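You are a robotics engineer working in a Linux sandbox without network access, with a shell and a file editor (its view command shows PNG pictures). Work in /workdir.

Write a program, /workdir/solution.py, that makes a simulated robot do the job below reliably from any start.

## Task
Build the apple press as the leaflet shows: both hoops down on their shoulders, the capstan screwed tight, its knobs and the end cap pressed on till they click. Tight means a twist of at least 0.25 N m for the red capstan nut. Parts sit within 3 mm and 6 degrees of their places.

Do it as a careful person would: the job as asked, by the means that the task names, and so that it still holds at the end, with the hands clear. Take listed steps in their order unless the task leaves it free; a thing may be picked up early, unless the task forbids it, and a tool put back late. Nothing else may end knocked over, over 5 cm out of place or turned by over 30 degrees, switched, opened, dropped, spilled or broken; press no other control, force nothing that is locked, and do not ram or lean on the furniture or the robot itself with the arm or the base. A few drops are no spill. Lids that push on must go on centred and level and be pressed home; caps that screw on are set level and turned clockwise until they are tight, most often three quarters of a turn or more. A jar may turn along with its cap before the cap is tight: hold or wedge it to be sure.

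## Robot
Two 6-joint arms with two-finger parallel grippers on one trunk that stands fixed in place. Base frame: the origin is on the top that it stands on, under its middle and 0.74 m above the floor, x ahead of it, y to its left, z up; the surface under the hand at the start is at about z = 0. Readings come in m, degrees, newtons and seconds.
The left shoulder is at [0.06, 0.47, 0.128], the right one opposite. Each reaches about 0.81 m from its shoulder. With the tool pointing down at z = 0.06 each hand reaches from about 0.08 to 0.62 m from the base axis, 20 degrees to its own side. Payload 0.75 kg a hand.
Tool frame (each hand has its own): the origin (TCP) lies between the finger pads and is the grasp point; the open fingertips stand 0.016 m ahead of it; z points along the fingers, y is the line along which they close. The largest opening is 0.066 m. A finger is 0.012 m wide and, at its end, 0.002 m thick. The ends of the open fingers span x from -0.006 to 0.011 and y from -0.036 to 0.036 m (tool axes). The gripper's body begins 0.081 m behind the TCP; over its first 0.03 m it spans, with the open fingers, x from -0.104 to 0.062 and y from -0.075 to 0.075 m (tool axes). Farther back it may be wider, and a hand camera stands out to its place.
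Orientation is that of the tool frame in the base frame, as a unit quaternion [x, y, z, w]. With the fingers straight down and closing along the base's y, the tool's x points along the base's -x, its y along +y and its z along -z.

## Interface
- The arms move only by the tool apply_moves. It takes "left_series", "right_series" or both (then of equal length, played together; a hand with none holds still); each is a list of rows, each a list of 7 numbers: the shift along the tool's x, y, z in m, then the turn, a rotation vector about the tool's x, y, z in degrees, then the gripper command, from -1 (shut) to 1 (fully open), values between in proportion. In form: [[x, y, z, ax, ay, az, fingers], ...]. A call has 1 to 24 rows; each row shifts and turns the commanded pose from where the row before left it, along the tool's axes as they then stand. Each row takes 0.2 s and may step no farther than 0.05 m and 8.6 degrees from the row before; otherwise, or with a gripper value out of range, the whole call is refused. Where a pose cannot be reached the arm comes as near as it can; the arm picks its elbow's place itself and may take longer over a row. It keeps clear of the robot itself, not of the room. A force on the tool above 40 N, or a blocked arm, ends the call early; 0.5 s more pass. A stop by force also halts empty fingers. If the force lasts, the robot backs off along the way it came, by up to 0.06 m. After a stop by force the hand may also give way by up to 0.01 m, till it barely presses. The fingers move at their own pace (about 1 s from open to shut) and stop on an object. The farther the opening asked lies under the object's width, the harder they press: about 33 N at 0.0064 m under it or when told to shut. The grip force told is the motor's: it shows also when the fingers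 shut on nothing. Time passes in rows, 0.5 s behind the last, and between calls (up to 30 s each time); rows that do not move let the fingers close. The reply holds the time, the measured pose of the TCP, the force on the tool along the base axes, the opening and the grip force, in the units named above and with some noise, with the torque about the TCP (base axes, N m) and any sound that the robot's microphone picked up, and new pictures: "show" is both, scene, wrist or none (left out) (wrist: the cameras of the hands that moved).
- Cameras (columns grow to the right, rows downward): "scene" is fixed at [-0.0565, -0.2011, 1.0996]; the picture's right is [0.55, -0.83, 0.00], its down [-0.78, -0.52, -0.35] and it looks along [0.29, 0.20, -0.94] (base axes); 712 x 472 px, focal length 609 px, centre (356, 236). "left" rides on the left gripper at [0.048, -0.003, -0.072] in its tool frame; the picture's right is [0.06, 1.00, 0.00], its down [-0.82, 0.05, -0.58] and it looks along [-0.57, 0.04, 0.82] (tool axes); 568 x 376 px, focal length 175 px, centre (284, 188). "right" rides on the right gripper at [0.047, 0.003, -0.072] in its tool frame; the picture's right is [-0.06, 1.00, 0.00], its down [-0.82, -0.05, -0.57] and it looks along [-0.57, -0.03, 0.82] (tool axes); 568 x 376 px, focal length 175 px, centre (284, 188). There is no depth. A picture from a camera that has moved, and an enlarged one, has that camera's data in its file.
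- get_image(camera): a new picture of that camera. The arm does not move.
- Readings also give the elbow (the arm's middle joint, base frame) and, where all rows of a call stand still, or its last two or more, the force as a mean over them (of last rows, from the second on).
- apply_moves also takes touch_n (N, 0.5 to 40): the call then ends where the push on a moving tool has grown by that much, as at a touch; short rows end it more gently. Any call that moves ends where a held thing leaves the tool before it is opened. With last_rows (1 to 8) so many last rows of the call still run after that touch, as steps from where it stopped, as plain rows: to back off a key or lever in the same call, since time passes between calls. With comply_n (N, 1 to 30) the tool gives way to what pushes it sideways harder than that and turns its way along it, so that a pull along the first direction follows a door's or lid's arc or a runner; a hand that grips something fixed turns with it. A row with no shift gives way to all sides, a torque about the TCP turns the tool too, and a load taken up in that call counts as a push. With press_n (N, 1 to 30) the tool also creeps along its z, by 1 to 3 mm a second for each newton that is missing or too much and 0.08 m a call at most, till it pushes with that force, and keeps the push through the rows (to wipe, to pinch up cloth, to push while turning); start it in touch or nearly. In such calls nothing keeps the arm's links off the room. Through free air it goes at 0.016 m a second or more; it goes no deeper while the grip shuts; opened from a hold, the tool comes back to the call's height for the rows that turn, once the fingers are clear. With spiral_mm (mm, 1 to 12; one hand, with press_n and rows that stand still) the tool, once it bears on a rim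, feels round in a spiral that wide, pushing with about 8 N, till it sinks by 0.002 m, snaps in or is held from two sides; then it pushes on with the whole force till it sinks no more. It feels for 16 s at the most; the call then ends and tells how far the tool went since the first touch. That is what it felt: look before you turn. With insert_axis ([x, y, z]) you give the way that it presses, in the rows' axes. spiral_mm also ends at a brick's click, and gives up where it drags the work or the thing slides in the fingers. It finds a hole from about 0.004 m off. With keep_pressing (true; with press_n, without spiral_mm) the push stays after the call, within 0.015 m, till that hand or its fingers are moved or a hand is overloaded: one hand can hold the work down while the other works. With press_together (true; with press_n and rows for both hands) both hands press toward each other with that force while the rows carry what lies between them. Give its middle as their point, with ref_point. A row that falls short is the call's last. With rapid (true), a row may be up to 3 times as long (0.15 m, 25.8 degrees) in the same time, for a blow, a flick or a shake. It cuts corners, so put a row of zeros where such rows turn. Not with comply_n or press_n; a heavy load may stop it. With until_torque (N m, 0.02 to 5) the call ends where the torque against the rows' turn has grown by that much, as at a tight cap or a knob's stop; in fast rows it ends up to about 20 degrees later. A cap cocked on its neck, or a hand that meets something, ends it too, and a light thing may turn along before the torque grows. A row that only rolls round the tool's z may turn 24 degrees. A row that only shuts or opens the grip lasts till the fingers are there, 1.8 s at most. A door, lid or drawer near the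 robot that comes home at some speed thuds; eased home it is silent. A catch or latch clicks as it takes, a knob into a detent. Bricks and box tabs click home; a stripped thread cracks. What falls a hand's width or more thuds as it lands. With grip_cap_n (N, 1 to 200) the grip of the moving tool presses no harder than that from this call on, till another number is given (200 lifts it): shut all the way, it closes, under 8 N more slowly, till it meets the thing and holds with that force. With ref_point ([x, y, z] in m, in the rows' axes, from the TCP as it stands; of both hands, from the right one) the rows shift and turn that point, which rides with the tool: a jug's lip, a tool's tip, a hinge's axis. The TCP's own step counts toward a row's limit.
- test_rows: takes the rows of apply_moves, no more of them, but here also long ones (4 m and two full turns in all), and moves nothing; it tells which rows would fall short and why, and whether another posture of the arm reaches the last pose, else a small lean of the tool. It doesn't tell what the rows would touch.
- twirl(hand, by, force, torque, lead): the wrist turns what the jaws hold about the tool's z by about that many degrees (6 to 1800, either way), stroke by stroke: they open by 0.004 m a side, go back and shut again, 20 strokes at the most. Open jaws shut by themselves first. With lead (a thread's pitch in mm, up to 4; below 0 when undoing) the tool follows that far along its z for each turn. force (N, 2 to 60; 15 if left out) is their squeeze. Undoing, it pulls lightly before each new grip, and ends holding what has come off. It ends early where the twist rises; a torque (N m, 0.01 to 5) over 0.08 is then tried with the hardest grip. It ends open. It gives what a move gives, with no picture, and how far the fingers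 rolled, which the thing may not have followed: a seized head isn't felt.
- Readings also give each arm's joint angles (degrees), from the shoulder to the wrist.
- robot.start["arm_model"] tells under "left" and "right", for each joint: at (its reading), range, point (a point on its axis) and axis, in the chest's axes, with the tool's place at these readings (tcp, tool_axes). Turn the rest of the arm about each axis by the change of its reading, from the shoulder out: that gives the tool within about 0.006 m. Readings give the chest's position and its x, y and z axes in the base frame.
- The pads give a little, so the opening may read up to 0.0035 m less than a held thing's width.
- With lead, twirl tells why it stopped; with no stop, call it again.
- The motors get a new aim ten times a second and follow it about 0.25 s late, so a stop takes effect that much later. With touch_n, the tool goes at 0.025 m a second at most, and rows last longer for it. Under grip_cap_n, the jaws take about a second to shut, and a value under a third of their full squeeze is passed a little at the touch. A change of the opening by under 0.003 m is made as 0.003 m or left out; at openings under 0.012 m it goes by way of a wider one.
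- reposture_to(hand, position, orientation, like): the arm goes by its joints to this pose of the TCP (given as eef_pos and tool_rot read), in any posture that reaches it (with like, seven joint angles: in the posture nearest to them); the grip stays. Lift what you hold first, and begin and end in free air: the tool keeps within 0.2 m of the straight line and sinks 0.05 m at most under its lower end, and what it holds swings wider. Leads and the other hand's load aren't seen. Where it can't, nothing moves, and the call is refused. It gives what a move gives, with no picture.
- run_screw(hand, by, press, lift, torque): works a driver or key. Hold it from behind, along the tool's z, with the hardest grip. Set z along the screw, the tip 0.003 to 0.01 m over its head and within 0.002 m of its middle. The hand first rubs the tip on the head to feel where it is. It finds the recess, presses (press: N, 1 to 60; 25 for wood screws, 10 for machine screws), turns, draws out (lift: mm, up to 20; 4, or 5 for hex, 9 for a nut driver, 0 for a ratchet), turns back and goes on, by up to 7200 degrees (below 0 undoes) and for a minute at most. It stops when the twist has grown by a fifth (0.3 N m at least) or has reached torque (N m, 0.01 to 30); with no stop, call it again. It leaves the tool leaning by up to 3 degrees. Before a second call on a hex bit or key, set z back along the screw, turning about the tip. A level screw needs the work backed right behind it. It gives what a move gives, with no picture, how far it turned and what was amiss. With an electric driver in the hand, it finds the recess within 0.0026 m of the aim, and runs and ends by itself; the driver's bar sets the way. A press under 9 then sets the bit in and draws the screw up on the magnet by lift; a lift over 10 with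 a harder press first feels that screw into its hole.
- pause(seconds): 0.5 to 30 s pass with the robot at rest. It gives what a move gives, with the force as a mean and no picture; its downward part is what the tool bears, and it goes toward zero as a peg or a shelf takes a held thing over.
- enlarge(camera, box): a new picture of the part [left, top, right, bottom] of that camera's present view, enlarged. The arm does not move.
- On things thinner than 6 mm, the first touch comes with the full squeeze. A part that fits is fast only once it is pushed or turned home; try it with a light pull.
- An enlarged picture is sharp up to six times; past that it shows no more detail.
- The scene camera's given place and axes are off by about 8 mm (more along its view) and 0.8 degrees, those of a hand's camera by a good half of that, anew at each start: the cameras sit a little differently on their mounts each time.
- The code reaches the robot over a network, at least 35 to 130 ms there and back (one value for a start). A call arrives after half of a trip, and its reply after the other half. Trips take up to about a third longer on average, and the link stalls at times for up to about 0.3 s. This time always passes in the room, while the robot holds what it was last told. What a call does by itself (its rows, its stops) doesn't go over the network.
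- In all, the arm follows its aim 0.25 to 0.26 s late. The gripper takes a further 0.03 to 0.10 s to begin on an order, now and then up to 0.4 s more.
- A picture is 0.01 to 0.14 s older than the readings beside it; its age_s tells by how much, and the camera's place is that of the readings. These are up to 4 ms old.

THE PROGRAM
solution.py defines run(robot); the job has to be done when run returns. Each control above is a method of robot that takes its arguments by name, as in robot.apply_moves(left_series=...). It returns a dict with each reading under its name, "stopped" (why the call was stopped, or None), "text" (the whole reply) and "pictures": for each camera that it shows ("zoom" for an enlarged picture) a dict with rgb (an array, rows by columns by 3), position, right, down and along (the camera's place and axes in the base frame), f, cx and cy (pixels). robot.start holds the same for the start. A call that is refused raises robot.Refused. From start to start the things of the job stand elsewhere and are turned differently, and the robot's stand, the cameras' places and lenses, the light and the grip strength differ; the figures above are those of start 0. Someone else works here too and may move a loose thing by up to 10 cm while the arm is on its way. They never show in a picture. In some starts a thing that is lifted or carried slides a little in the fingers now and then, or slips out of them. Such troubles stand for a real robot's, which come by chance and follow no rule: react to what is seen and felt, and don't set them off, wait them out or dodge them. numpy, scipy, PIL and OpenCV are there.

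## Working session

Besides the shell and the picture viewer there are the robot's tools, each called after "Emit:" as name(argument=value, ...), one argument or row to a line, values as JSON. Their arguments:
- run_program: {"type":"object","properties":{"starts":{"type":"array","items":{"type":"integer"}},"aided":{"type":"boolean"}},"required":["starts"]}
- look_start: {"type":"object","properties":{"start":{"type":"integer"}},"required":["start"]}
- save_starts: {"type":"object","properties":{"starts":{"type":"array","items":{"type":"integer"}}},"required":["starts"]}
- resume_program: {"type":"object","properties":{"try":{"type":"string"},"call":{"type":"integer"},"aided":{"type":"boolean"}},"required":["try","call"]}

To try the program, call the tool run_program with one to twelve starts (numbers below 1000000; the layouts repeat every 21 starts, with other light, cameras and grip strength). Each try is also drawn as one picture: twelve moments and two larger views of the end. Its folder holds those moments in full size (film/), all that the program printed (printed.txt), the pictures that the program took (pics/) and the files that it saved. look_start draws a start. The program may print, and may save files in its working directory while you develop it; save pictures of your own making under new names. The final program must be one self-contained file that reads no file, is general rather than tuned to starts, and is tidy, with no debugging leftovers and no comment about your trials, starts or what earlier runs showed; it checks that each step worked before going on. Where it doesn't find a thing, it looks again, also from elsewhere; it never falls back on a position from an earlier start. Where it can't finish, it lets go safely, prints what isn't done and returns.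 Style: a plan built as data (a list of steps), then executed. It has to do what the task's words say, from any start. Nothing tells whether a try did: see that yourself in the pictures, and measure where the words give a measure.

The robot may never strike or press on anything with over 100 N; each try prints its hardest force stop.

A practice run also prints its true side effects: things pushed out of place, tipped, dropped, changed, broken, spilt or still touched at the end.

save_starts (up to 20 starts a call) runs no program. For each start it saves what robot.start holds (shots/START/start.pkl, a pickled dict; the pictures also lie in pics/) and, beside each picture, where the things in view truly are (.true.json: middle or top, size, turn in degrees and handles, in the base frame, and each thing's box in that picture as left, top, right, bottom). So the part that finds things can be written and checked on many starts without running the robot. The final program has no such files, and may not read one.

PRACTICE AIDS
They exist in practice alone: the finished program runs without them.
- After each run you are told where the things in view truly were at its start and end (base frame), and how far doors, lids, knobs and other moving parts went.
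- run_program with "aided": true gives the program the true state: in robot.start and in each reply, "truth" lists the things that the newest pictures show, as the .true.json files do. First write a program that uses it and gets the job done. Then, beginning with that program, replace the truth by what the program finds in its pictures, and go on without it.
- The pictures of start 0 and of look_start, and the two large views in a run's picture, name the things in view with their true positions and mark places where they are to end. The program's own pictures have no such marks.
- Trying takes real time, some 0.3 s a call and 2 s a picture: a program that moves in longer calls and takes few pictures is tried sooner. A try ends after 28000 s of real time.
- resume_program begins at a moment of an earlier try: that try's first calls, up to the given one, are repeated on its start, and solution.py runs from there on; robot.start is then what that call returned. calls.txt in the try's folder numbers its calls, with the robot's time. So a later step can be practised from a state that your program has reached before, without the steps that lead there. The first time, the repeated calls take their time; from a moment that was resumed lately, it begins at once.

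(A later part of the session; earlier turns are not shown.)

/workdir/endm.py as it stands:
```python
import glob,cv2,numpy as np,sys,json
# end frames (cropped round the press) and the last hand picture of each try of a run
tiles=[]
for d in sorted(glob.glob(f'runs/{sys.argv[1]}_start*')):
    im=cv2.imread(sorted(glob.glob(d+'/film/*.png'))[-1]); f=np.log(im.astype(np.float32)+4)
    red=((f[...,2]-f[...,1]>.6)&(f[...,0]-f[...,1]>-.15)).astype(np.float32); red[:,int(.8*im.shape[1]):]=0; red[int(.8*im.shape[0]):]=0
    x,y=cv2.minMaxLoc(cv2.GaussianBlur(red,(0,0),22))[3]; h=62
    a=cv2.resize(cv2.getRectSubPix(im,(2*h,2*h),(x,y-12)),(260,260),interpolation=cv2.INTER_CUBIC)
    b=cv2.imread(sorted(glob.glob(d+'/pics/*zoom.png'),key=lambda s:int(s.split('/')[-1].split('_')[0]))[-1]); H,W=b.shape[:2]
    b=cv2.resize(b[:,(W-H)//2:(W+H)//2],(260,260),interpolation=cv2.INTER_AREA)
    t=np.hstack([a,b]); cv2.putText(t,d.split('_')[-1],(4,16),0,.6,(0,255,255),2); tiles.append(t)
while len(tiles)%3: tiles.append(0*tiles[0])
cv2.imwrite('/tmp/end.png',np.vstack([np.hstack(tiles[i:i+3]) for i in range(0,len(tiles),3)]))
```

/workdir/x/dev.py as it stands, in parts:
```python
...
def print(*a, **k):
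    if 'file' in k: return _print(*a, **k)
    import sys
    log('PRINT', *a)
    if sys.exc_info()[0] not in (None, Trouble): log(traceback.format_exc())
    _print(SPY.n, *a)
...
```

Emit:
run_program(
  starts=[74,75,76,77,78,79,80,81,82,83,84,85],
)

```text
start 74: the program ran to its end; ended at 1752 s after 1017 calls; force stops 0; side effects: none; picture: runs/056_start74/film.png
truly, at the start (base frame, m): red press pan middle [0.345, 0.01, 0.086], turned -90.0 degrees; oak stave middle [0.051, 0.348, 0.049], turned 52.0 degrees; oak stave middle [0.106, 0.013, 0.049], turned 108.0 degrees; oak stave middle [0.143, -0.094, 0.049], turned -8.0 degrees; oak stave middle [0.043, 0.14, 0.049], turned 101.0 degrees; oak stave middle [0.16, 0.206, 0.049], turned 160.0 degrees; oak stave middle [0.509, 0.069, 0.049], turned 52.0 degrees; oak stave middle [0.442, 0.268, 0.049], turned -74.0 degrees; oak stave middle [0.167, -0.029, 0.049], turned -116.0 degrees; steel drain plate middle [0.225, -0.164, 0.009], turned -82.0 degrees; black hoop middle [0.309, -0.311, 0.009], turned -76.0 degrees; silver hoop middle [0.488, 0.389, 0.007], turned -165.0 degrees; wooden press plate middle [0.344, -0.155, 0.014], turned -88.0 degrees; round beech block middle [0.402, 0.161, 0.014], turned 169.0 degrees; round beech block middle [0.45, -0.154, 0.014], turned 167.0 degrees; brass thrust washer middle [0.485, -0.023, 0.005], turned 115.0 degrees
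truly, at the end (base frame, m): red press pan middle [0.345, 0.01, 0.086], turned -90.0 degrees; oak stave middle [0.394, 0.049, 0.075], turned -45.0 degrees; oak stave middle [0.3, 0.01, 0.075], turned 90.0 degrees; oak stave middle [0.355, -0.046, 0.075], turned 180.0 degrees; oak stave middle [0.316, 0.05, 0.075], turned 45.0 degrees; oak stave middle [0.41, 0.01, 0.075], turned -90.0 degrees; oak stave middle [0.316, -0.029, 0.075], turned 135.0 degrees; oak stave middle [0.355, 0.066, 0.075], turned 0.0 degrees; oak stave middle [0.394, -0.029, 0.075], turned -135.0 degrees; steel drain plate middle [0.355, 0.01, 0.035], turned -34.0 degrees; black hoop middle [0.355, 0.01, 0.067], turned -110.0 degrees; silver hoop middle [0.354, 0.01, 0.107], turned 165.0 degrees; wooden press plate middle [0.355, 0.01, 0.058], turned -171.0 degrees; round beech block middle [0.356, 0.01, 0.086], turned -160.0 degrees; round beech block middle [0.355, 0.011, 0.114], turned 139.0 degrees; brass thrust washer middle [0.355, 0.01, 0.132], turned 84.0 degrees
press plate: the press plate slipped out of the fingers
press plate: the press plate slipped out of the fingers
lower block: the block slipped out of the fingers
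upper block: the block slipped out of the fingers
The press is built.

start 75: the program ran to its end; ended at 1357 s after 774 calls; force stops 0; side effects: none; picture: runs/056_start75/film.png
truly, at the start (base frame, m): red press pan middle [0.326, -0.038, 0.086], turned -89.0 degrees; oak stave middle [0.377, 0.16, 0.049], turned 147.0 degrees; oak stave middle [0.202, 0.324, 0.049], turned -86.0 degrees; oak stave middle [0.157, 0.137, 0.049], turned -92.0 degrees; oak stave middle [0.094, 0.146, 0.049], turned 93.0 degrees; oak stave middle [0.443, 0.195, 0.049], turned 115.0 degrees; oak stave middle [0.511, -0.007, 0.049], turned 132.0 degrees; oak stave middle [0.134, 0.281, 0.049], turned -100.0 degrees; oak stave middle [0.074, -0.048, 0.049], turned -115.0 degrees; steel drain plate middle [0.218, -0.238, 0.009], turned -76.0 degrees; black hoop middle [0.257, -0.455, 0.009], turned -103.0 degrees; silver hoop middle [0.402, 0.298, 0.007], turned -83.0 degrees; wooden press plate middle [0.348, -0.224, 0.014], turned 80.0 degrees; round beech block middle [0.483, -0.11, 0.014], turned 63.0 degrees; round beech block middle [0.48, 0.12, 0.014], turned 30.0 degrees; brass thrust washer middle [0.495, -0.217, 0.005], turned 175.0 degrees
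truly, at the end (base frame, m): red press pan middle [0.326, -0.038, 0.086], turned -89.0 degrees; oak stave middle [0.375, 0.002, 0.075], turned -44.0 degrees; oak stave middle [0.391, -0.037, 0.075], turned -90.0 degrees; oak stave middle [0.337, -0.094, 0.075], turned -179.0 degrees; oak stave middle [0.297, 0.001, 0.075], turned 46.0 degrees; oak stave middle [0.297, -0.077, 0.075], turned 136.0 degrees; oak stave middle [0.281, -0.038, 0.075], turned 90.0 degrees; oak stave middle [0.336, 0.017, 0.075], turned 1.0 degrees; oak stave middle [0.376, -0.077, 0.075], turned -135.0 degrees; steel drain plate middle [0.336, -0.038, 0.035], turned -12.0 degrees; black hoop middle [0.337, -0.038, 0.067], turned -105.0 degrees; silver hoop middle [0.336, -0.037, 0.107], turned -156.0 degrees; wooden press plate middle [0.337, -0.038, 0.058], turned 140.0 degrees; round beech block middle [0.336, -0.038, 0.086], turned 106.0 degrees; round beech block middle [0.337, -0.038, 0.114], turned 3.0 degrees; brass thrust washer middle [0.336, -0.038, 0.132], turned -120.0 degrees
The press is built.

start 76: the program ran to its end; ended at 1816 s after 1038 calls; force stops 0; side effects: none; picture: runs/056_start76/film.png
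truly, at the start (base frame, m): red press pan middle [0.368, 0.048, 0.086], turned -95.0 degrees; oak stave middle [0.084, 0.222, 0.049], turned 84.0 degrees; oak stave middle [0.129, 0.209, 0.049], turned 18.0 degrees; oak stave middle [0.274, 0.446, 0.049], turned -120.0 degrees; oak stave middle [0.121, 0.156, 0.049], turned -73.0 degrees; oak stave middle [0.545, 0.34, 0.049], turned -147.0 degrees; oak stave middle [0.153, 0.265, 0.049], turned 30.0 degrees; oak stave middle [0.393, 0.484, 0.049], turned 63.0 degrees; oak stave middle [0.106, 0.334, 0.049], turned -105.0 degrees; steel drain plate middle [0.115, -0.092, 0.009], turned 55.0 degrees; black hoop middle [0.11, -0.239, 0.009], turned 95.0 degrees; silver hoop middle [0.405, 0.356, 0.007], turned -93.0 degrees; wooden press plate middle [0.321, -0.178, 0.014], turned -88.0 degrees; round beech block middle [0.365, 0.206, 0.014], turned -47.0 degrees; round beech block middle [0.455, 0.21, 0.014], turned -76.0 degrees; brass thrust washer middle [0.511, 0.034, 0.005], turned 178.0 degrees
truly, at the end (base frame, m): red press pan middle [0.369, 0.048, 0.086], turned -97.0 degrees; oak stave middle [0.373, -0.008, 0.075], turned 173.0 degrees; oak stave middle [0.324, 0.053, 0.075], turned 84.0 degrees; oak stave middle [0.413, 0.004, 0.075], turned -142.0 degrees; oak stave middle [0.422, 0.082, 0.075], turned -52.0 degrees; oak stave middle [0.345, 0.09, 0.075], turned 38.0 degrees; oak stave middle [0.434, 0.041, 0.075], turned -96.0 degrees; oak stave middle [0.386, 0.102, 0.075], turned -7.0 degrees; oak stave middle [0.336, 0.013, 0.075], turned 129.0 degrees; steel drain plate middle [0.379, 0.048, 0.035], turned 127.0 degrees; black hoop middle [0.38, 0.047, 0.067], turned 123.0 degrees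; silver hoop middle [0.378, 0.047, 0.107], turned -126.0 degrees; wooden press plate middle [0.379, 0.047, 0.058], turned -14.0 degrees; round beech block middle [0.379, 0.048, 0.086], turned -23.0 degrees; round beech block middle [0.379, 0.046, 0.114], turned -130.0 degrees; brass thrust washer middle [0.38, 0.047, 0.132], turned -108.0 degrees
stave 1: the stave slipped out of the fingers
stave 8: no hand got a good hold on the stave
lower block: the block slipped out of the fingers
The press is built.

start 77: the program ran to its end; ended at 1406 s after 801 calls; force stops 0; side effects: none; picture: runs/056_start77/film.png
truly, at the start (base frame, m): red press pan middle [0.332, 0.082, 0.086], turned -90.0 degrees; oak stave middle [0.155, 0.335, 0.049], turned -50.0 degrees; oak stave middle [0.192, 0.142, 0.049], turned -18.0 degrees; oak stave middle [0.382, 0.229, 0.049], turned -6.0 degrees; oak stave middle [0.146, -0.055, 0.049], turned 1.0 degrees; oak stave middle [0.09, 0.164, 0.049], turned 54.0 degrees; oak stave middle [0.295, 0.512, 0.049], turned 178.0 degrees; oak stave middle [0.147, 0.186, 0.049], turned 85.0 degrees; oak stave middle [0.068, 0.221, 0.049], turned 68.0 degrees; steel drain plate middle [0.243, -0.079, 0.009], turned -96.0 degrees; black hoop middle [0.284, -0.255, 0.009], turned -8.0 degrees; silver hoop middle [0.555, 0.381, 0.007], turned 94.0 degrees; wooden press plate middle [0.361, -0.102, 0.014], turned -86.0 degrees; round beech block middle [0.497, 0.033, 0.014], turned -38.0 degrees; round beech block middle [0.471, 0.248, 0.014], turned 31.0 degrees; brass thrust washer middle [0.475, -0.103, 0.005], turned 174.0 degrees
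truly, at the end (base frame, m): red press pan middle [0.332, 0.082, 0.086], turned -90.0 degrees; oak stave middle [0.342, 0.138, 0.075], turned 0.0 degrees; oak stave middle [0.397, 0.083, 0.075], turned -90.0 degrees; oak stave middle [0.382, 0.043, 0.075], turned -134.0 degrees; oak stave middle [0.381, 0.121, 0.075], turned -45.0 degrees; oak stave middle [0.303, 0.122, 0.075], turned 45.0 degrees; oak stave middle [0.343, 0.027, 0.075], turned 179.0 degrees; oak stave middle [0.287, 0.082, 0.075], turned 90.0 degrees; oak stave middle [0.303, 0.043, 0.075], turned 135.0 degrees; steel drain plate middle [0.342, 0.083, 0.035], turned -67.0 degrees; black hoop middle [0.342, 0.083, 0.067], turned 71.0 degrees; silver hoop middle [0.343, 0.082, 0.107], turned 60.0 degrees; wooden press plate middle [0.342, 0.083, 0.058], turned -114.0 degrees; round beech block middle [0.343, 0.082, 0.114], turned -56.0 degrees; round beech block middle [0.343, 0.083, 0.086], turned -9.0 degrees; brass thrust washer middle [0.343, 0.082, 0.132], turned -120.0 degrees
The press is built.

start 78: the program ran to its end; ended at 1484 s after 799 calls; force stops 0; side effects: none; picture: runs/056_start78/film.png
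truly, at the start (base frame, m): red press pan middle [0.345, 0.06, 0.086], turned -90.0 degrees; oak stave middle [0.136, 0.302, 0.049], turned -163.0 degrees; oak stave middle [0.42, 0.202, 0.049], turned 177.0 degrees; oak stave middle [0.044, 0.265, 0.049], turned -164.0 degrees; oak stave middle [0.125, 0.161, 0.049], turned -80.0 degrees; oak stave middle [0.435, 0.365, 0.049], turned -119.0 degrees; oak stave middle [0.414, 0.31, 0.049], turned 145.0 degrees; oak stave middle [0.508, 0.095, 0.049], turned -136.0 degrees; oak stave middle [0.186, 0.449, 0.049], turned 123.0 degrees; steel drain plate middle [0.133, -0.123, 0.009], turned 8.0 degrees; black hoop middle [0.213, -0.271, 0.009], turned -173.0 degrees; silver hoop middle [0.389, 0.503, 0.007], turned 23.0 degrees; wooden press plate middle [0.34, -0.119, 0.014], turned 124.0 degrees; round beech block middle [0.2, 0.114, 0.014], turned -1.0 degrees; round beech block middle [0.488, 0.186, 0.014], turned 87.0 degrees; brass thrust washer middle [0.492, -0.034, 0.005], turned 41.0 degrees
truly, at the end (base frame, m): red press pan middle [0.345, 0.06, 0.086], turned -90.0 degrees; oak stave middle [0.41, 0.06, 0.075], turned -91.0 degrees; oak stave middle [0.316, 0.099, 0.075], turned 45.0 degrees; oak stave middle [0.355, 0.115, 0.075], turned 0.0 degrees; oak stave middle [0.394, 0.02, 0.075], turned -135.0 degrees; oak stave middle [0.355, 0.005, 0.075], turned -180.0 degrees; oak stave middle [0.3, 0.06, 0.075], turned 90.0 degrees; oak stave middle [0.316, 0.021, 0.075], turned 135.0 degrees; oak stave middle [0.394, 0.099, 0.075], turned -45.0 degrees; steel drain plate middle [0.354, 0.06, 0.035], turned 48.0 degrees; black hoop middle [0.355, 0.061, 0.067], turned 159.0 degrees; silver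 hoop middle [0.355, 0.059, 0.107], turned -37.0 degrees; wooden press plate middle [0.355, 0.06, 0.058], turned 120.0 degrees; round beech block middle [0.355, 0.059, 0.114], turned 30.0 degrees; round beech block middle [0.355, 0.06, 0.086], turned 44.0 degrees; brass thrust washer middle [0.355, 0.059, 0.132], turned 61.0 degrees
The press is built.

start 79: the program ran to its end; ended at 1544 s after 889 calls; force stops 0; side effects: none; picture: runs/056_start79/film.png
truly, at the start (base frame, m): red press pan middle [0.345, 0.01, 0.086], turned -90.0 degrees; oak stave middle [0.201, 0.025, 0.049], turned 47.0 degrees; oak stave middle [0.2, -0.031, 0.049], turned 94.0 degrees; oak stave middle [0.356, 0.219, 0.049], turned 70.0 degrees; oak stave middle [0.219, 0.17, 0.057], turned -90.0 degrees; oak stave middle [0.051, 0.132, 0.049], turned -60.0 degrees; oak stave middle [0.255, 0.413, 0.049], turned -171.0 degrees; oak stave middle [0.581, 0.261, 0.049], turned 12.0 degrees; oak stave middle [0.418, 0.141, 0.049], turned -129.0 degrees; steel drain plate middle [0.306, -0.195, 0.009], turned -66.0 degrees; black hoop middle [0.313, -0.349, 0.009], turned -176.0 degrees; silver hoop middle [0.383, 0.427, 0.007], turned -179.0 degrees; wooden press plate middle [0.502, -0.248, 0.014], turned -90.0 degrees; round beech block middle [0.507, 0.08, 0.014], turned -9.0 degrees; round beech block middle [0.424, 0.229, 0.014], turned -103.0 degrees; brass thrust washer middle [0.466, -0.148, 0.005], turned 148.0 degrees
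truly, at the end (base frame, m): red press pan middle [0.345, 0.01, 0.086], turned -90.0 degrees; oak stave middle [0.3, 0.01, 0.075], turned 90.0 degrees; oak stave middle [0.316, 0.049, 0.075], turned 45.0 degrees; oak stave middle [0.394, 0.049, 0.075], turned -45.0 degrees; oak stave middle [0.355, -0.046, 0.075], turned 180.0 degrees; oak stave middle [0.394, -0.029, 0.075], turned -135.0 degrees; oak stave middle [0.316, -0.029, 0.075], turned 135.0 degrees; oak stave middle [0.355, 0.065, 0.075], turned 0.0 degrees; oak stave middle [0.411, 0.01, 0.075], turned -90.0 degrees; steel drain plate middle [0.355, 0.01, 0.035], turned -12.0 degrees; black hoop middle [0.356, 0.01, 0.067], turned -101.0 degrees; silver hoop middle [0.354, 0.01, 0.107], turned 90.0 degrees; wooden press plate middle [0.355, 0.01, 0.058], turned -27.0 degrees; round beech block middle [0.355, 0.01, 0.086], turned -25.0 degrees; round beech block middle [0.355, 0.01, 0.114], turned -150.0 degrees; brass thrust washer middle [0.355, 0.009, 0.132], turned 166.0 degrees
The press is built.

start 80: the program ran to its end; ended at 1475 s after 800 calls; force stops 0; side effects: none; picture: runs/056_start80/film.png
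truly, at the start (base frame, m): red press pan middle [0.334, -0.037, 0.086], turned -94.0 degrees; oak stave middle [0.424, 0.278, 0.049], turned 57.0 degrees; oak stave middle [0.364, 0.262, 0.049], turned -141.0 degrees; oak stave middle [0.481, 0.339, 0.049], turned 101.0 degrees; oak stave middle [0.145, 0.282, 0.049], turned 10.0 degrees; oak stave middle [0.096, 0.138, 0.049], turned 28.0 degrees; oak stave middle [0.089, 0.057, 0.049], turned -169.0 degrees; oak stave middle [0.148, 0.135, 0.049], turned 72.0 degrees; oak stave middle [0.478, -0.111, 0.049], turned 24.0 degrees; steel drain plate middle [0.095, -0.225, 0.009], turned -100.0 degrees; black hoop middle [0.26, -0.365, 0.009], turned 17.0 degrees; silver hoop middle [0.474, 0.178, 0.007], turned 92.0 degrees; wooden press plate middle [0.346, -0.204, 0.014], turned -69.0 degrees; round beech block middle [0.362, 0.154, 0.014], turned -74.0 degrees; round beech block middle [0.5, 0.033, 0.014], turned -108.0 degrees; brass thrust washer middle [0.444, -0.338, 0.005], turned 51.0 degrees
truly, at the end (base frame, m): red press pan middle [0.334, -0.037, 0.086], turned -94.0 degrees; oak stave middle [0.399, -0.041, 0.075], turned -94.0 degrees; oak stave middle [0.386, -0.001, 0.075], turned -49.0 degrees; oak stave middle [0.289, -0.033, 0.075], turned 86.0 degrees; oak stave middle [0.348, 0.018, 0.075], turned -4.0 degrees; oak stave middle [0.302, -0.073, 0.075], turned 131.0 degrees; oak stave middle [0.34, -0.092, 0.075], turned 176.0 degrees; oak stave middle [0.308, 0.005, 0.075], turned 41.0 degrees; oak stave middle [0.38, -0.079, 0.075], turned -139.0 degrees; steel drain plate middle [0.345, -0.038, 0.035], turned -178.0 degrees; black hoop middle [0.343, -0.037, 0.067], turned -16.0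 degrees; silver hoop middle [0.345, -0.037, 0.107], turned 104.0 degrees; wooden press plate middle [0.344, -0.037, 0.058], turned -105.0 degrees; round beech block middle [0.344, -0.038, 0.114], turned -140.0 degrees; round beech block middle [0.344, -0.038, 0.086], turned -95.0 degrees; brass thrust washer middle [0.344, -0.037, 0.132], turned 108.0 degrees
The press is built.

start 81: the program ran to its end; ended at 1513 s after 854 calls; force stops 0; side effects: none; picture: runs/056_start81/film.png
truly, at the start (base frame, m): red press pan middle [0.347, -0.057, 0.086], turned -89.0 degrees; oak stave middle [0.377, 0.34, 0.049], turned -153.0 degrees; oak stave middle [0.472, 0.069, 0.049], turned 16.0 degrees; oak stave middle [0.179, -0.079, 0.049], turned 172.0 degrees; oak stave middle [0.073, 0.107, 0.049], turned 77.0 degrees; oak stave middle [0.109, 0.016, 0.049], turned -161.0 degrees; oak stave middle [0.201, 0.052, 0.049], turned -150.0 degrees; oak stave middle [0.166, 0.342, 0.049], turned -26.0 degrees; oak stave middle [0.148, 0.2, 0.049], turned -177.0 degrees; steel drain plate middle [0.271, -0.272, 0.009], turned 125.0 degrees; black hoop middle [0.302, -0.459, 0.009], turned 178.0 degrees; silver hoop middle [0.403, 0.219, 0.007], turned -84.0 degrees; wooden press plate middle [0.48, -0.219, 0.014], turned 102.0 degrees; round beech block middle [0.616, 0.221, 0.014], turned 91.0 degrees; round beech block middle [0.537, 0.201, 0.014], turned -59.0 degrees; brass thrust washer middle [0.385, -0.228, 0.005], turned -138.0 degrees
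truly, at the end (base frame, m): red press pan middle [0.347, -0.057, 0.086], turned -89.0 degrees; oak stave middle [0.318, -0.018, 0.075], turned 46.0 degrees; oak stave middle [0.396, -0.017, 0.075], turned -44.0 degrees; oak stave middle [0.413, -0.056, 0.075], turned -89.0 degrees; oak stave middle [0.357, -0.001, 0.075], turned 1.0 degrees; oak stave middle [0.397, -0.095, 0.075], turned -134.0 degrees; oak stave middle [0.358, -0.112, 0.075], turned -179.0 degrees; oak stave middle [0.319, -0.096, 0.075], turned 136.0 degrees; oak stave middle [0.302, -0.057, 0.075], turned 91.0 degrees; steel drain plate middle [0.358, -0.057, 0.035], turned -170.0 degrees; black hoop middle [0.357, -0.057, 0.067], turned 179.0 degrees; silver hoop middle [0.358, -0.055, 0.107], turned -38.0 degrees; wooden press plate middle [0.358, -0.056, 0.058], turned 81.0 degrees; round beech block middle [0.357, -0.057, 0.086], turned 45.0 degrees; round beech block middle [0.358, -0.057, 0.114], turned -115.0 degrees; brass thrust washer middle [0.358, -0.056, 0.132], turned -39.0 degrees
stave 7: the stave slipped out of the fingers
The press is built.

start 82: the program ran to its end; ended at 1551 s after 848 calls; force stops 0; side effects: none; picture: runs/056_start82/film.png
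truly, at the start (base frame, m): red press pan middle [0.342, -0.041, 0.086], turned -90.0 degrees; oak stave middle [0.139, 0.041, 0.049], turned 29.0 degrees; oak stave middle [0.389, 0.126, 0.049], turned 155.0 degrees; oak stave middle [0.114, -0.005, 0.049], turned 4.0 degrees; oak stave middle [0.501, -0.05, 0.049], turned 130.0 degrees; oak stave middle [0.334, 0.095, 0.049], turned -25.0 degrees; oak stave middle [0.132, 0.181, 0.049], turned -1.0 degrees; oak stave middle [0.311, 0.341, 0.049], turned 113.0 degrees; oak stave middle [0.195, 0.372, 0.049], turned -150.0 degrees; steel drain plate middle [0.232, -0.215, 0.009], turned -72.0 degrees; black hoop middle [0.235, -0.37, 0.009], turned -101.0 degrees; silver hoop middle [0.462, 0.371, 0.007], turned -149.0 degrees; wooden press plate middle [0.351, -0.224, 0.014], turned -106.0 degrees; round beech block middle [0.452, 0.21, 0.014], turned -36.0 degrees; round beech block middle [0.515, 0.031, 0.014], turned 4.0 degrees; brass thrust washer middle [0.095, -0.163, 0.005], turned -145.0 degrees
truly, at the end (base frame, m): red press pan middle [0.342, -0.041, 0.086], turned -90.0 degrees; oak stave middle [0.391, -0.08, 0.075], turned -135.0 degrees; oak stave middle [0.313, -0.002, 0.075], turned 45.0 degrees; oak stave middle [0.352, -0.096, 0.075], turned 180.0 degrees; oak stave middle [0.391, -0.002, 0.075], turned -45.0 degrees; oak stave middle [0.352, 0.015, 0.075], turned 0.0 degrees; oak stave middle [0.408, -0.041, 0.075], turned -89.0 degrees; oak stave middle [0.297, -0.041, 0.075], turned 90.0 degrees; oak stave middle [0.313, -0.08, 0.075], turned 134.0 degrees; steel drain plate middle [0.353, -0.04, 0.035], turned -12.0 degrees; black hoop middle [0.353, -0.041, 0.067], turned -128.0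 degrees; silver hoop middle [0.351, -0.042, 0.107], turned 105.0 degrees; wooden press plate middle [0.352, -0.041, 0.058], turned -41.0 degrees; round beech block middle [0.352, -0.041, 0.114], turned -10.0 degrees; round beech block middle [0.352, -0.041, 0.086], turned -26.0 degrees; brass thrust washer middle [0.352, -0.042, 0.132], turned 122.0 degrees
silver hoop: the silver hoop slipped out of the fingers
The press is built.

start 83: the program ran to its end; ended at 1711 s after 998 calls; force stops 0; side effects: none; picture: runs/056_start83/film.png
truly, at the start (base frame, m): red press pan middle [0.399, -0.035, 0.086], turned -98.0 degrees; oak stave middle [0.105, 0.149, 0.049], turned -176.0 degrees; oak stave middle [0.189, -0.005, 0.049], turned -65.0 degrees; oak stave middle [0.241, -0.05, 0.049], turned -105.0 degrees; oak stave middle [0.21, 0.061, 0.049], turned -144.0 degrees; oak stave middle [0.244, 0.004, 0.049], turned 100.0 degrees; oak stave middle [0.499, 0.205, 0.049], turned 48.0 degrees; oak stave middle [0.105, 0.315, 0.049], turned -62.0 degrees; oak stave middle [0.157, 0.115, 0.049], turned 92.0 degrees; steel drain plate middle [0.198, -0.166, 0.009], turned -82.0 degrees; black hoop middle [0.309, -0.444, 0.009], turned 170.0 degrees; silver hoop middle [0.515, 0.323, 0.007], turned -6.0 degrees; wooden press plate middle [0.356, -0.246, 0.014], turned -62.0 degrees; round beech block middle [0.359, 0.112, 0.014], turned -81.0 degrees; round beech block middle [0.46, 0.142, 0.014], turned -77.0 degrees; brass thrust washer middle [0.48, -0.268, 0.005], turned -146.0 degrees
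truly, at the end (base frame, m): red press pan middle [0.399, -0.035, 0.086], turned -98.0 degrees; oak stave middle [0.355, -0.029, 0.075], turned 82.0 degrees; oak stave middle [0.453, -0.003, 0.075], turned -53.0 degrees; oak stave middle [0.464, -0.044, 0.075], turned -98.0 degrees; oak stave middle [0.402, -0.091, 0.075], turned 172.0 degrees; oak stave middle [0.443, -0.08, 0.075], turned -143.0 degrees; oak stave middle [0.417, 0.019, 0.075], turned -8.0 degrees; oak stave middle [0.365, -0.07, 0.075], turned 127.0 degrees; oak stave middle [0.376, 0.008, 0.075], turned 38.0 degrees; steel drain plate middle [0.409, -0.036, 0.035], turned -74.0 degrees; black hoop middle [0.409, -0.036, 0.067], turned -121.0 degrees; silver hoop middle [0.41, -0.036, 0.107], turned 1.0 degrees; wooden press plate middle [0.41, -0.036, 0.058], turned -101.0 degrees; round beech block middle [0.409, -0.036, 0.114], turned -75.0 degrees; round beech block middle [0.409, -0.037, 0.086], turned -53.0 degrees; brass thrust washer middle [0.409, -0.037, 0.132], turned -93.0 degrees
stave 2: the stave does not show in its place
The press is built.

start 84: the program ran to its end; ended at 1538 s after 830 calls; force stops 0; side effects: none; picture: runs/056_start84/film.png
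truly, at the start (base frame, m): red press pan middle [0.336, -0.022, 0.086], turned -89.0 degrees; oak stave middle [0.291, 0.377, 0.049], turned -13.0 degrees; oak stave middle [0.496, 0.286, 0.049], turned 32.0 degrees; oak stave middle [0.088, 0.23, 0.049], turned -15.0 degrees; oak stave middle [0.067, 0.296, 0.049], turned -106.0 degrees; oak stave middle [0.506, 0.059, 0.049], turned -46.0 degrees; oak stave middle [0.443, 0.221, 0.049], turned 20.0 degrees; oak stave middle [0.437, 0.367, 0.049], turned -173.0 degrees; oak stave middle [0.089, 0.177, 0.049], turned 21.0 degrees; steel drain plate middle [0.392, -0.188, 0.009], turned -73.0 degrees; black hoop middle [0.193, -0.344, 0.009], turned -8.0 degrees; silver hoop middle [0.601, 0.279, 0.007], turned 1.0 degrees; wooden press plate middle [0.164, 0.034, 0.014], turned -90.0 degrees; round beech block middle [0.399, 0.153, 0.014], turned -130.0 degrees; round beech block middle [0.52, 0.153, 0.014], turned 174.0 degrees; brass thrust washer middle [0.316, -0.403, 0.005], turned -103.0 degrees
truly, at the end (base frame, m): red press pan middle [0.337, -0.022, 0.086], turned -89.0 degrees; oak stave middle [0.386, -0.06, 0.075], turned -135.0 degrees; oak stave middle [0.402, -0.021, 0.075], turned -89.0 degrees; oak stave middle [0.291, -0.022, 0.075], turned 90.0 degrees; oak stave middle [0.386, 0.018, 0.075], turned -44.0 degrees; oak stave middle [0.346, 0.033, 0.075], turned 1.0 degrees; oak stave middle [0.308, -0.061, 0.075], turned 136.0 degrees; oak stave middle [0.307, 0.017, 0.075], turned 46.0 degrees; oak stave middle [0.347, -0.077, 0.075], turned -179.0 degrees; steel drain plate middle [0.347, -0.022, 0.035], turned -12.0 degrees; black hoop middle [0.347, -0.021, 0.067], turned -52.0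 degrees; silver hoop middle [0.348, -0.021, 0.107], turned 16.0 degrees; wooden press plate middle [0.347, -0.022, 0.058], turned -119.0 degrees; round beech block middle [0.347, -0.021, 0.114], turned -149.0 degrees; round beech block middle [0.347, -0.022, 0.086], turned 124.0 degrees; brass thrust washer middle [0.347, -0.022, 0.132], turned -90.0 degrees
The press is built.

start 85: the program ran to its end; ended at 1569 s after 870 calls; force stops 0; side effects: none; picture: runs/056_start85/film.png
truly, at the start (base frame, m): red press pan middle [0.345, -0.04, 0.086], turned -90.0 degrees; oak stave middle [0.547, 0.325, 0.049], turned -148.0 degrees; oak stave middle [0.364, 0.126, 0.049], turned -125.0 degrees; oak stave middle [0.121, 0.12, 0.049], turned 62.0 degrees; oak stave middle [0.45, -0.113, 0.016], turned 159.0 degrees; oak stave middle [0.354, 0.409, 0.049], turned -1.0 degrees; oak stave middle [0.261, 0.237, 0.057], turned -122.0 degrees; oak stave middle [0.158, -0.114, 0.049], turned -173.0 degrees; oak stave middle [0.125, 0.266, 0.049], turned 2.0 degrees; steel drain plate middle [0.147, -0.208, 0.009], turned 159.0 degrees; black hoop middle [0.292, -0.43, 0.009], turned -42.0 degrees; silver hoop middle [0.407, 0.243, 0.007], turned -97.0 degrees; wooden press plate middle [0.401, -0.207, 0.014], turned -87.0 degrees; round beech block middle [0.051, 0.132, 0.014], turned -35.0 degrees; round beech block middle [0.522, -0.004, 0.014], turned -178.0 degrees; brass thrust washer middle [0.51, -0.078, 0.005], turned -17.0 degrees
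truly, at the end (base frame, m): red press pan middle [0.345, -0.04, 0.086], turned -90.0 degrees; oak stave middle [0.3, -0.039, 0.075], turned 90.0 degrees; oak stave middle [0.394, -0.079, 0.075], turned -135.0 degrees; oak stave middle [0.316, -0.001, 0.075], turned 45.0 degrees; oak stave middle [0.394, 0.0, 0.075], turned -45.0 degrees; oak stave middle [0.355, 0.016, 0.075], turned 0.0 degrees; oak stave middle [0.41, -0.04, 0.075], turned -90.0 degrees; oak stave middle [0.355, -0.095, 0.075], turned -180.0 degrees; oak stave middle [0.316, -0.079, 0.075], turned 135.0 degrees; steel drain plate middle [0.355, -0.04, 0.035], turned 72.0 degrees; black hoop middle [0.356, -0.039, 0.067], turned -50.0 degrees; silver hoop middle [0.354, -0.039, 0.107], turned -173.0 degrees; wooden press plate middle [0.354, -0.04, 0.058], turned -118.0 degrees; round beech block middle [0.356, -0.04, 0.086], turned -127.0 degrees; round beech block middle [0.354, -0.039, 0.114], turned -179.0 degrees; brass thrust washer middle [0.355, -0.04, 0.132], turned -17.0 degrees
stave 7: the stave slipped out of the fingers
The press is built.
```

```bash
cd /workdir && md5sum solution.py old/final_056.py runs/056_start74/solution.py; cat runs/056_start*/printed.txt | sort | uniq -c; python3 endm.py 056
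```

```text
5c1a1e16e032e1c75e2ef2a585193f7c  solution.py
5c1a1e16e032e1c75e2ef2a585193f7c  old/final_056.py
5c1a1e16e032e1c75e2ef2a585193f7c  runs/056_start74/solution.py
     12 The press is built.
      2 lower block: the block slipped out of the fingers
      2 press plate: the press plate slipped out of the fingers
      1 silver hoop: the silver hoop slipped out of the fingers
      1 stave 1: the stave slipped out of the fingers
      1 stave 2: the stave does not show in its place
      2 stave 7: the stave slipped out of the fingers
      1 stave 8: no hand got a good hold on the stave
      1 upper block: the block slipped out of the fingers
```

View /tmp/end.png

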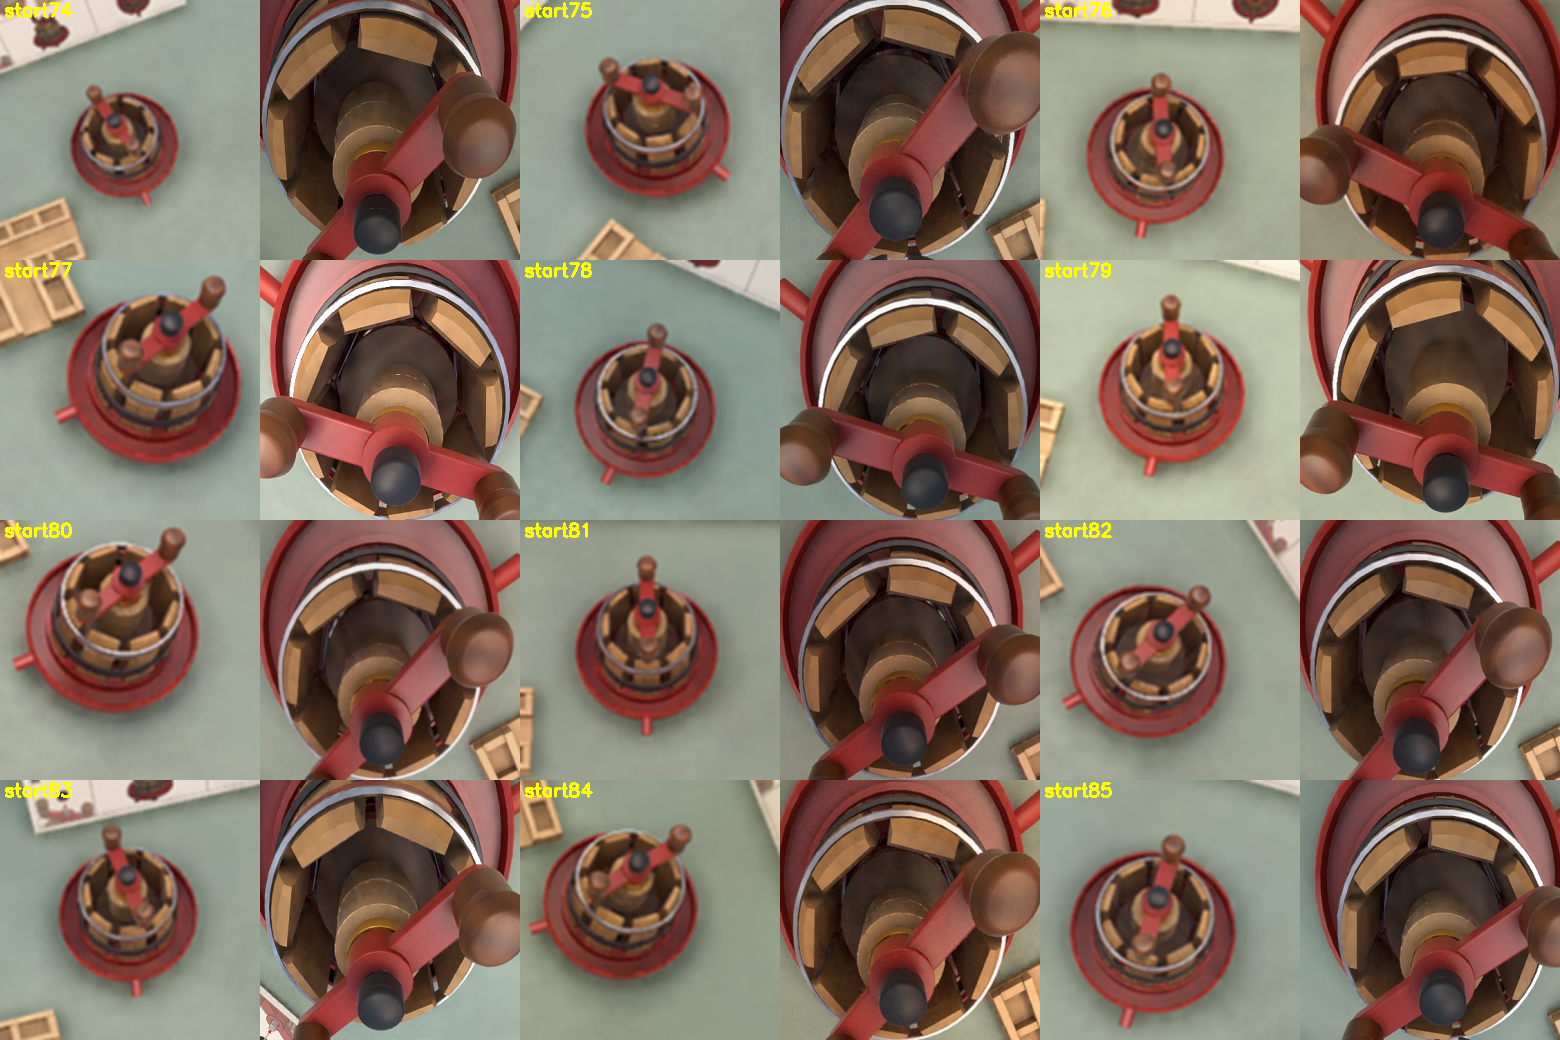

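```bash
cd /workdir && cat > t_pics.py <<'E'
import sys,glob,cv2,numpy as np
run,lo,hi,out=sys.argv[1],int(sys.argv[2]),int(sys.argv[3]),sys.argv[4]
L=[l.split() for l in open(f'runs/{run}/calls.txt')]
calls=[int(l[0]) for l in L if l[-1] in('enlarge','get_image')]
fs=sorted((x for x in glob.glob(f'runs/{run}/pics/*.png') if '/000_' not in x),key=lambda x:int(x.split('/')[-1].split('_')[0]))
assert len(fs)==len(calls),(len(fs),len(calls))
scene=[int(l[0]) for l in L if l[-1]=='get_image']; print('overheads at',scene)
T=[]
for n,f in zip(calls,fs):
    if lo<=n<=hi and not any(0<n-s<=16 for s in scene):
        im=cv2.resize(cv2.imread(f),(300,200),interpolation=cv2.INTER_AREA); cv2.putText(im,str(n),(4,16),0,.6,(0,255,255),2); T.append(im)
while len(T)%5: T.append(0*T[0])
cv2.imwrite(out,np.vstack([np.hstack(T[i:i+5]) for i in range(0,len(T),5)])); print(len(T))
E
python3 t_pics.py 056_start83 150 300 /tmp/m.png; python3 t_pics.py 056_start76 100 101 /tmp/m2.png 2>&1 | head -1
```

```text
overheads at [5, 84, 197, 435]
30
overheads at [5, 84, 148, 441, 607]
```

View /tmp/m.png

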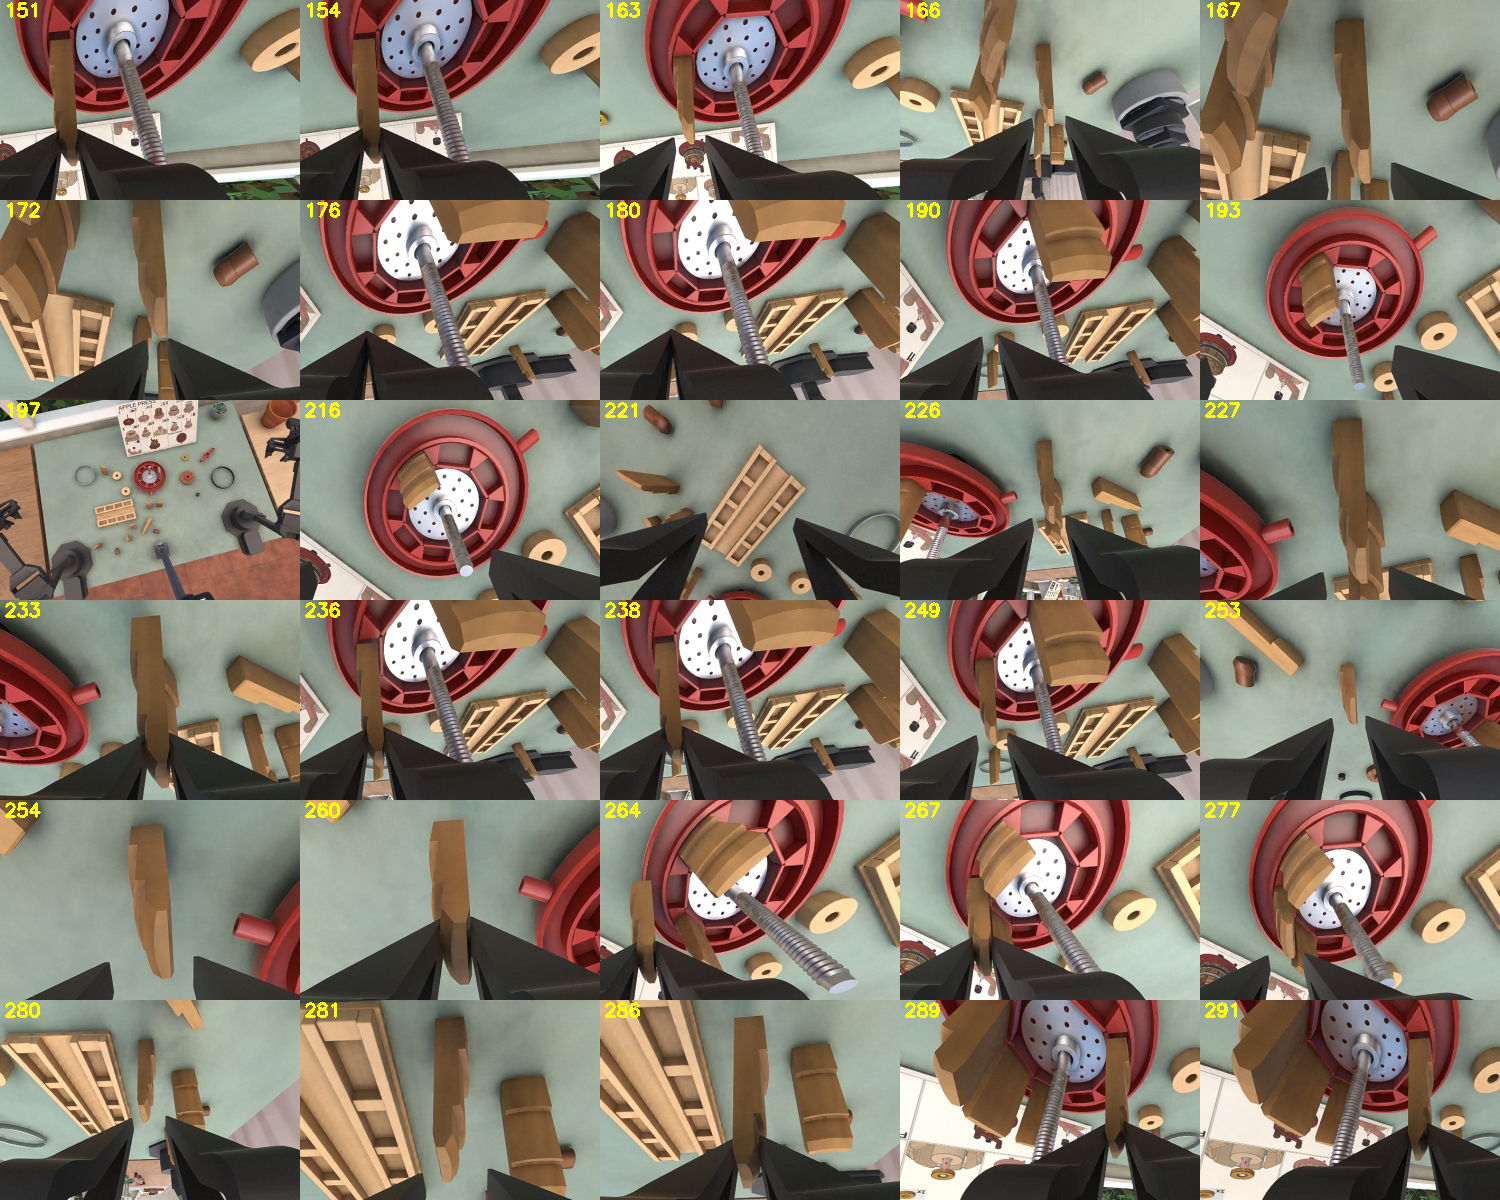

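```bash
cd /workdir; python3 t_pics.py 056_start76 330 500 /tmp/m.png; grep -h "gauge .*hoop" -B3 runs/055_start6[2-9]/log.txt | grep -o ' o=[0-9.]*' | sort | uniq -c | sort -k2 | head -30 | tr '\n' ' '
```

```text
overheads at [5, 84, 148, 441, 607]
35
      6  o=1.6       7  o=1.7      15  o=1.8      21  o=2.0       7  o=2.1      14  o=2.2       6  o=2.4       7  o=2.5       7  o=2.6      15  o=2.7       7  o=2.8 
```

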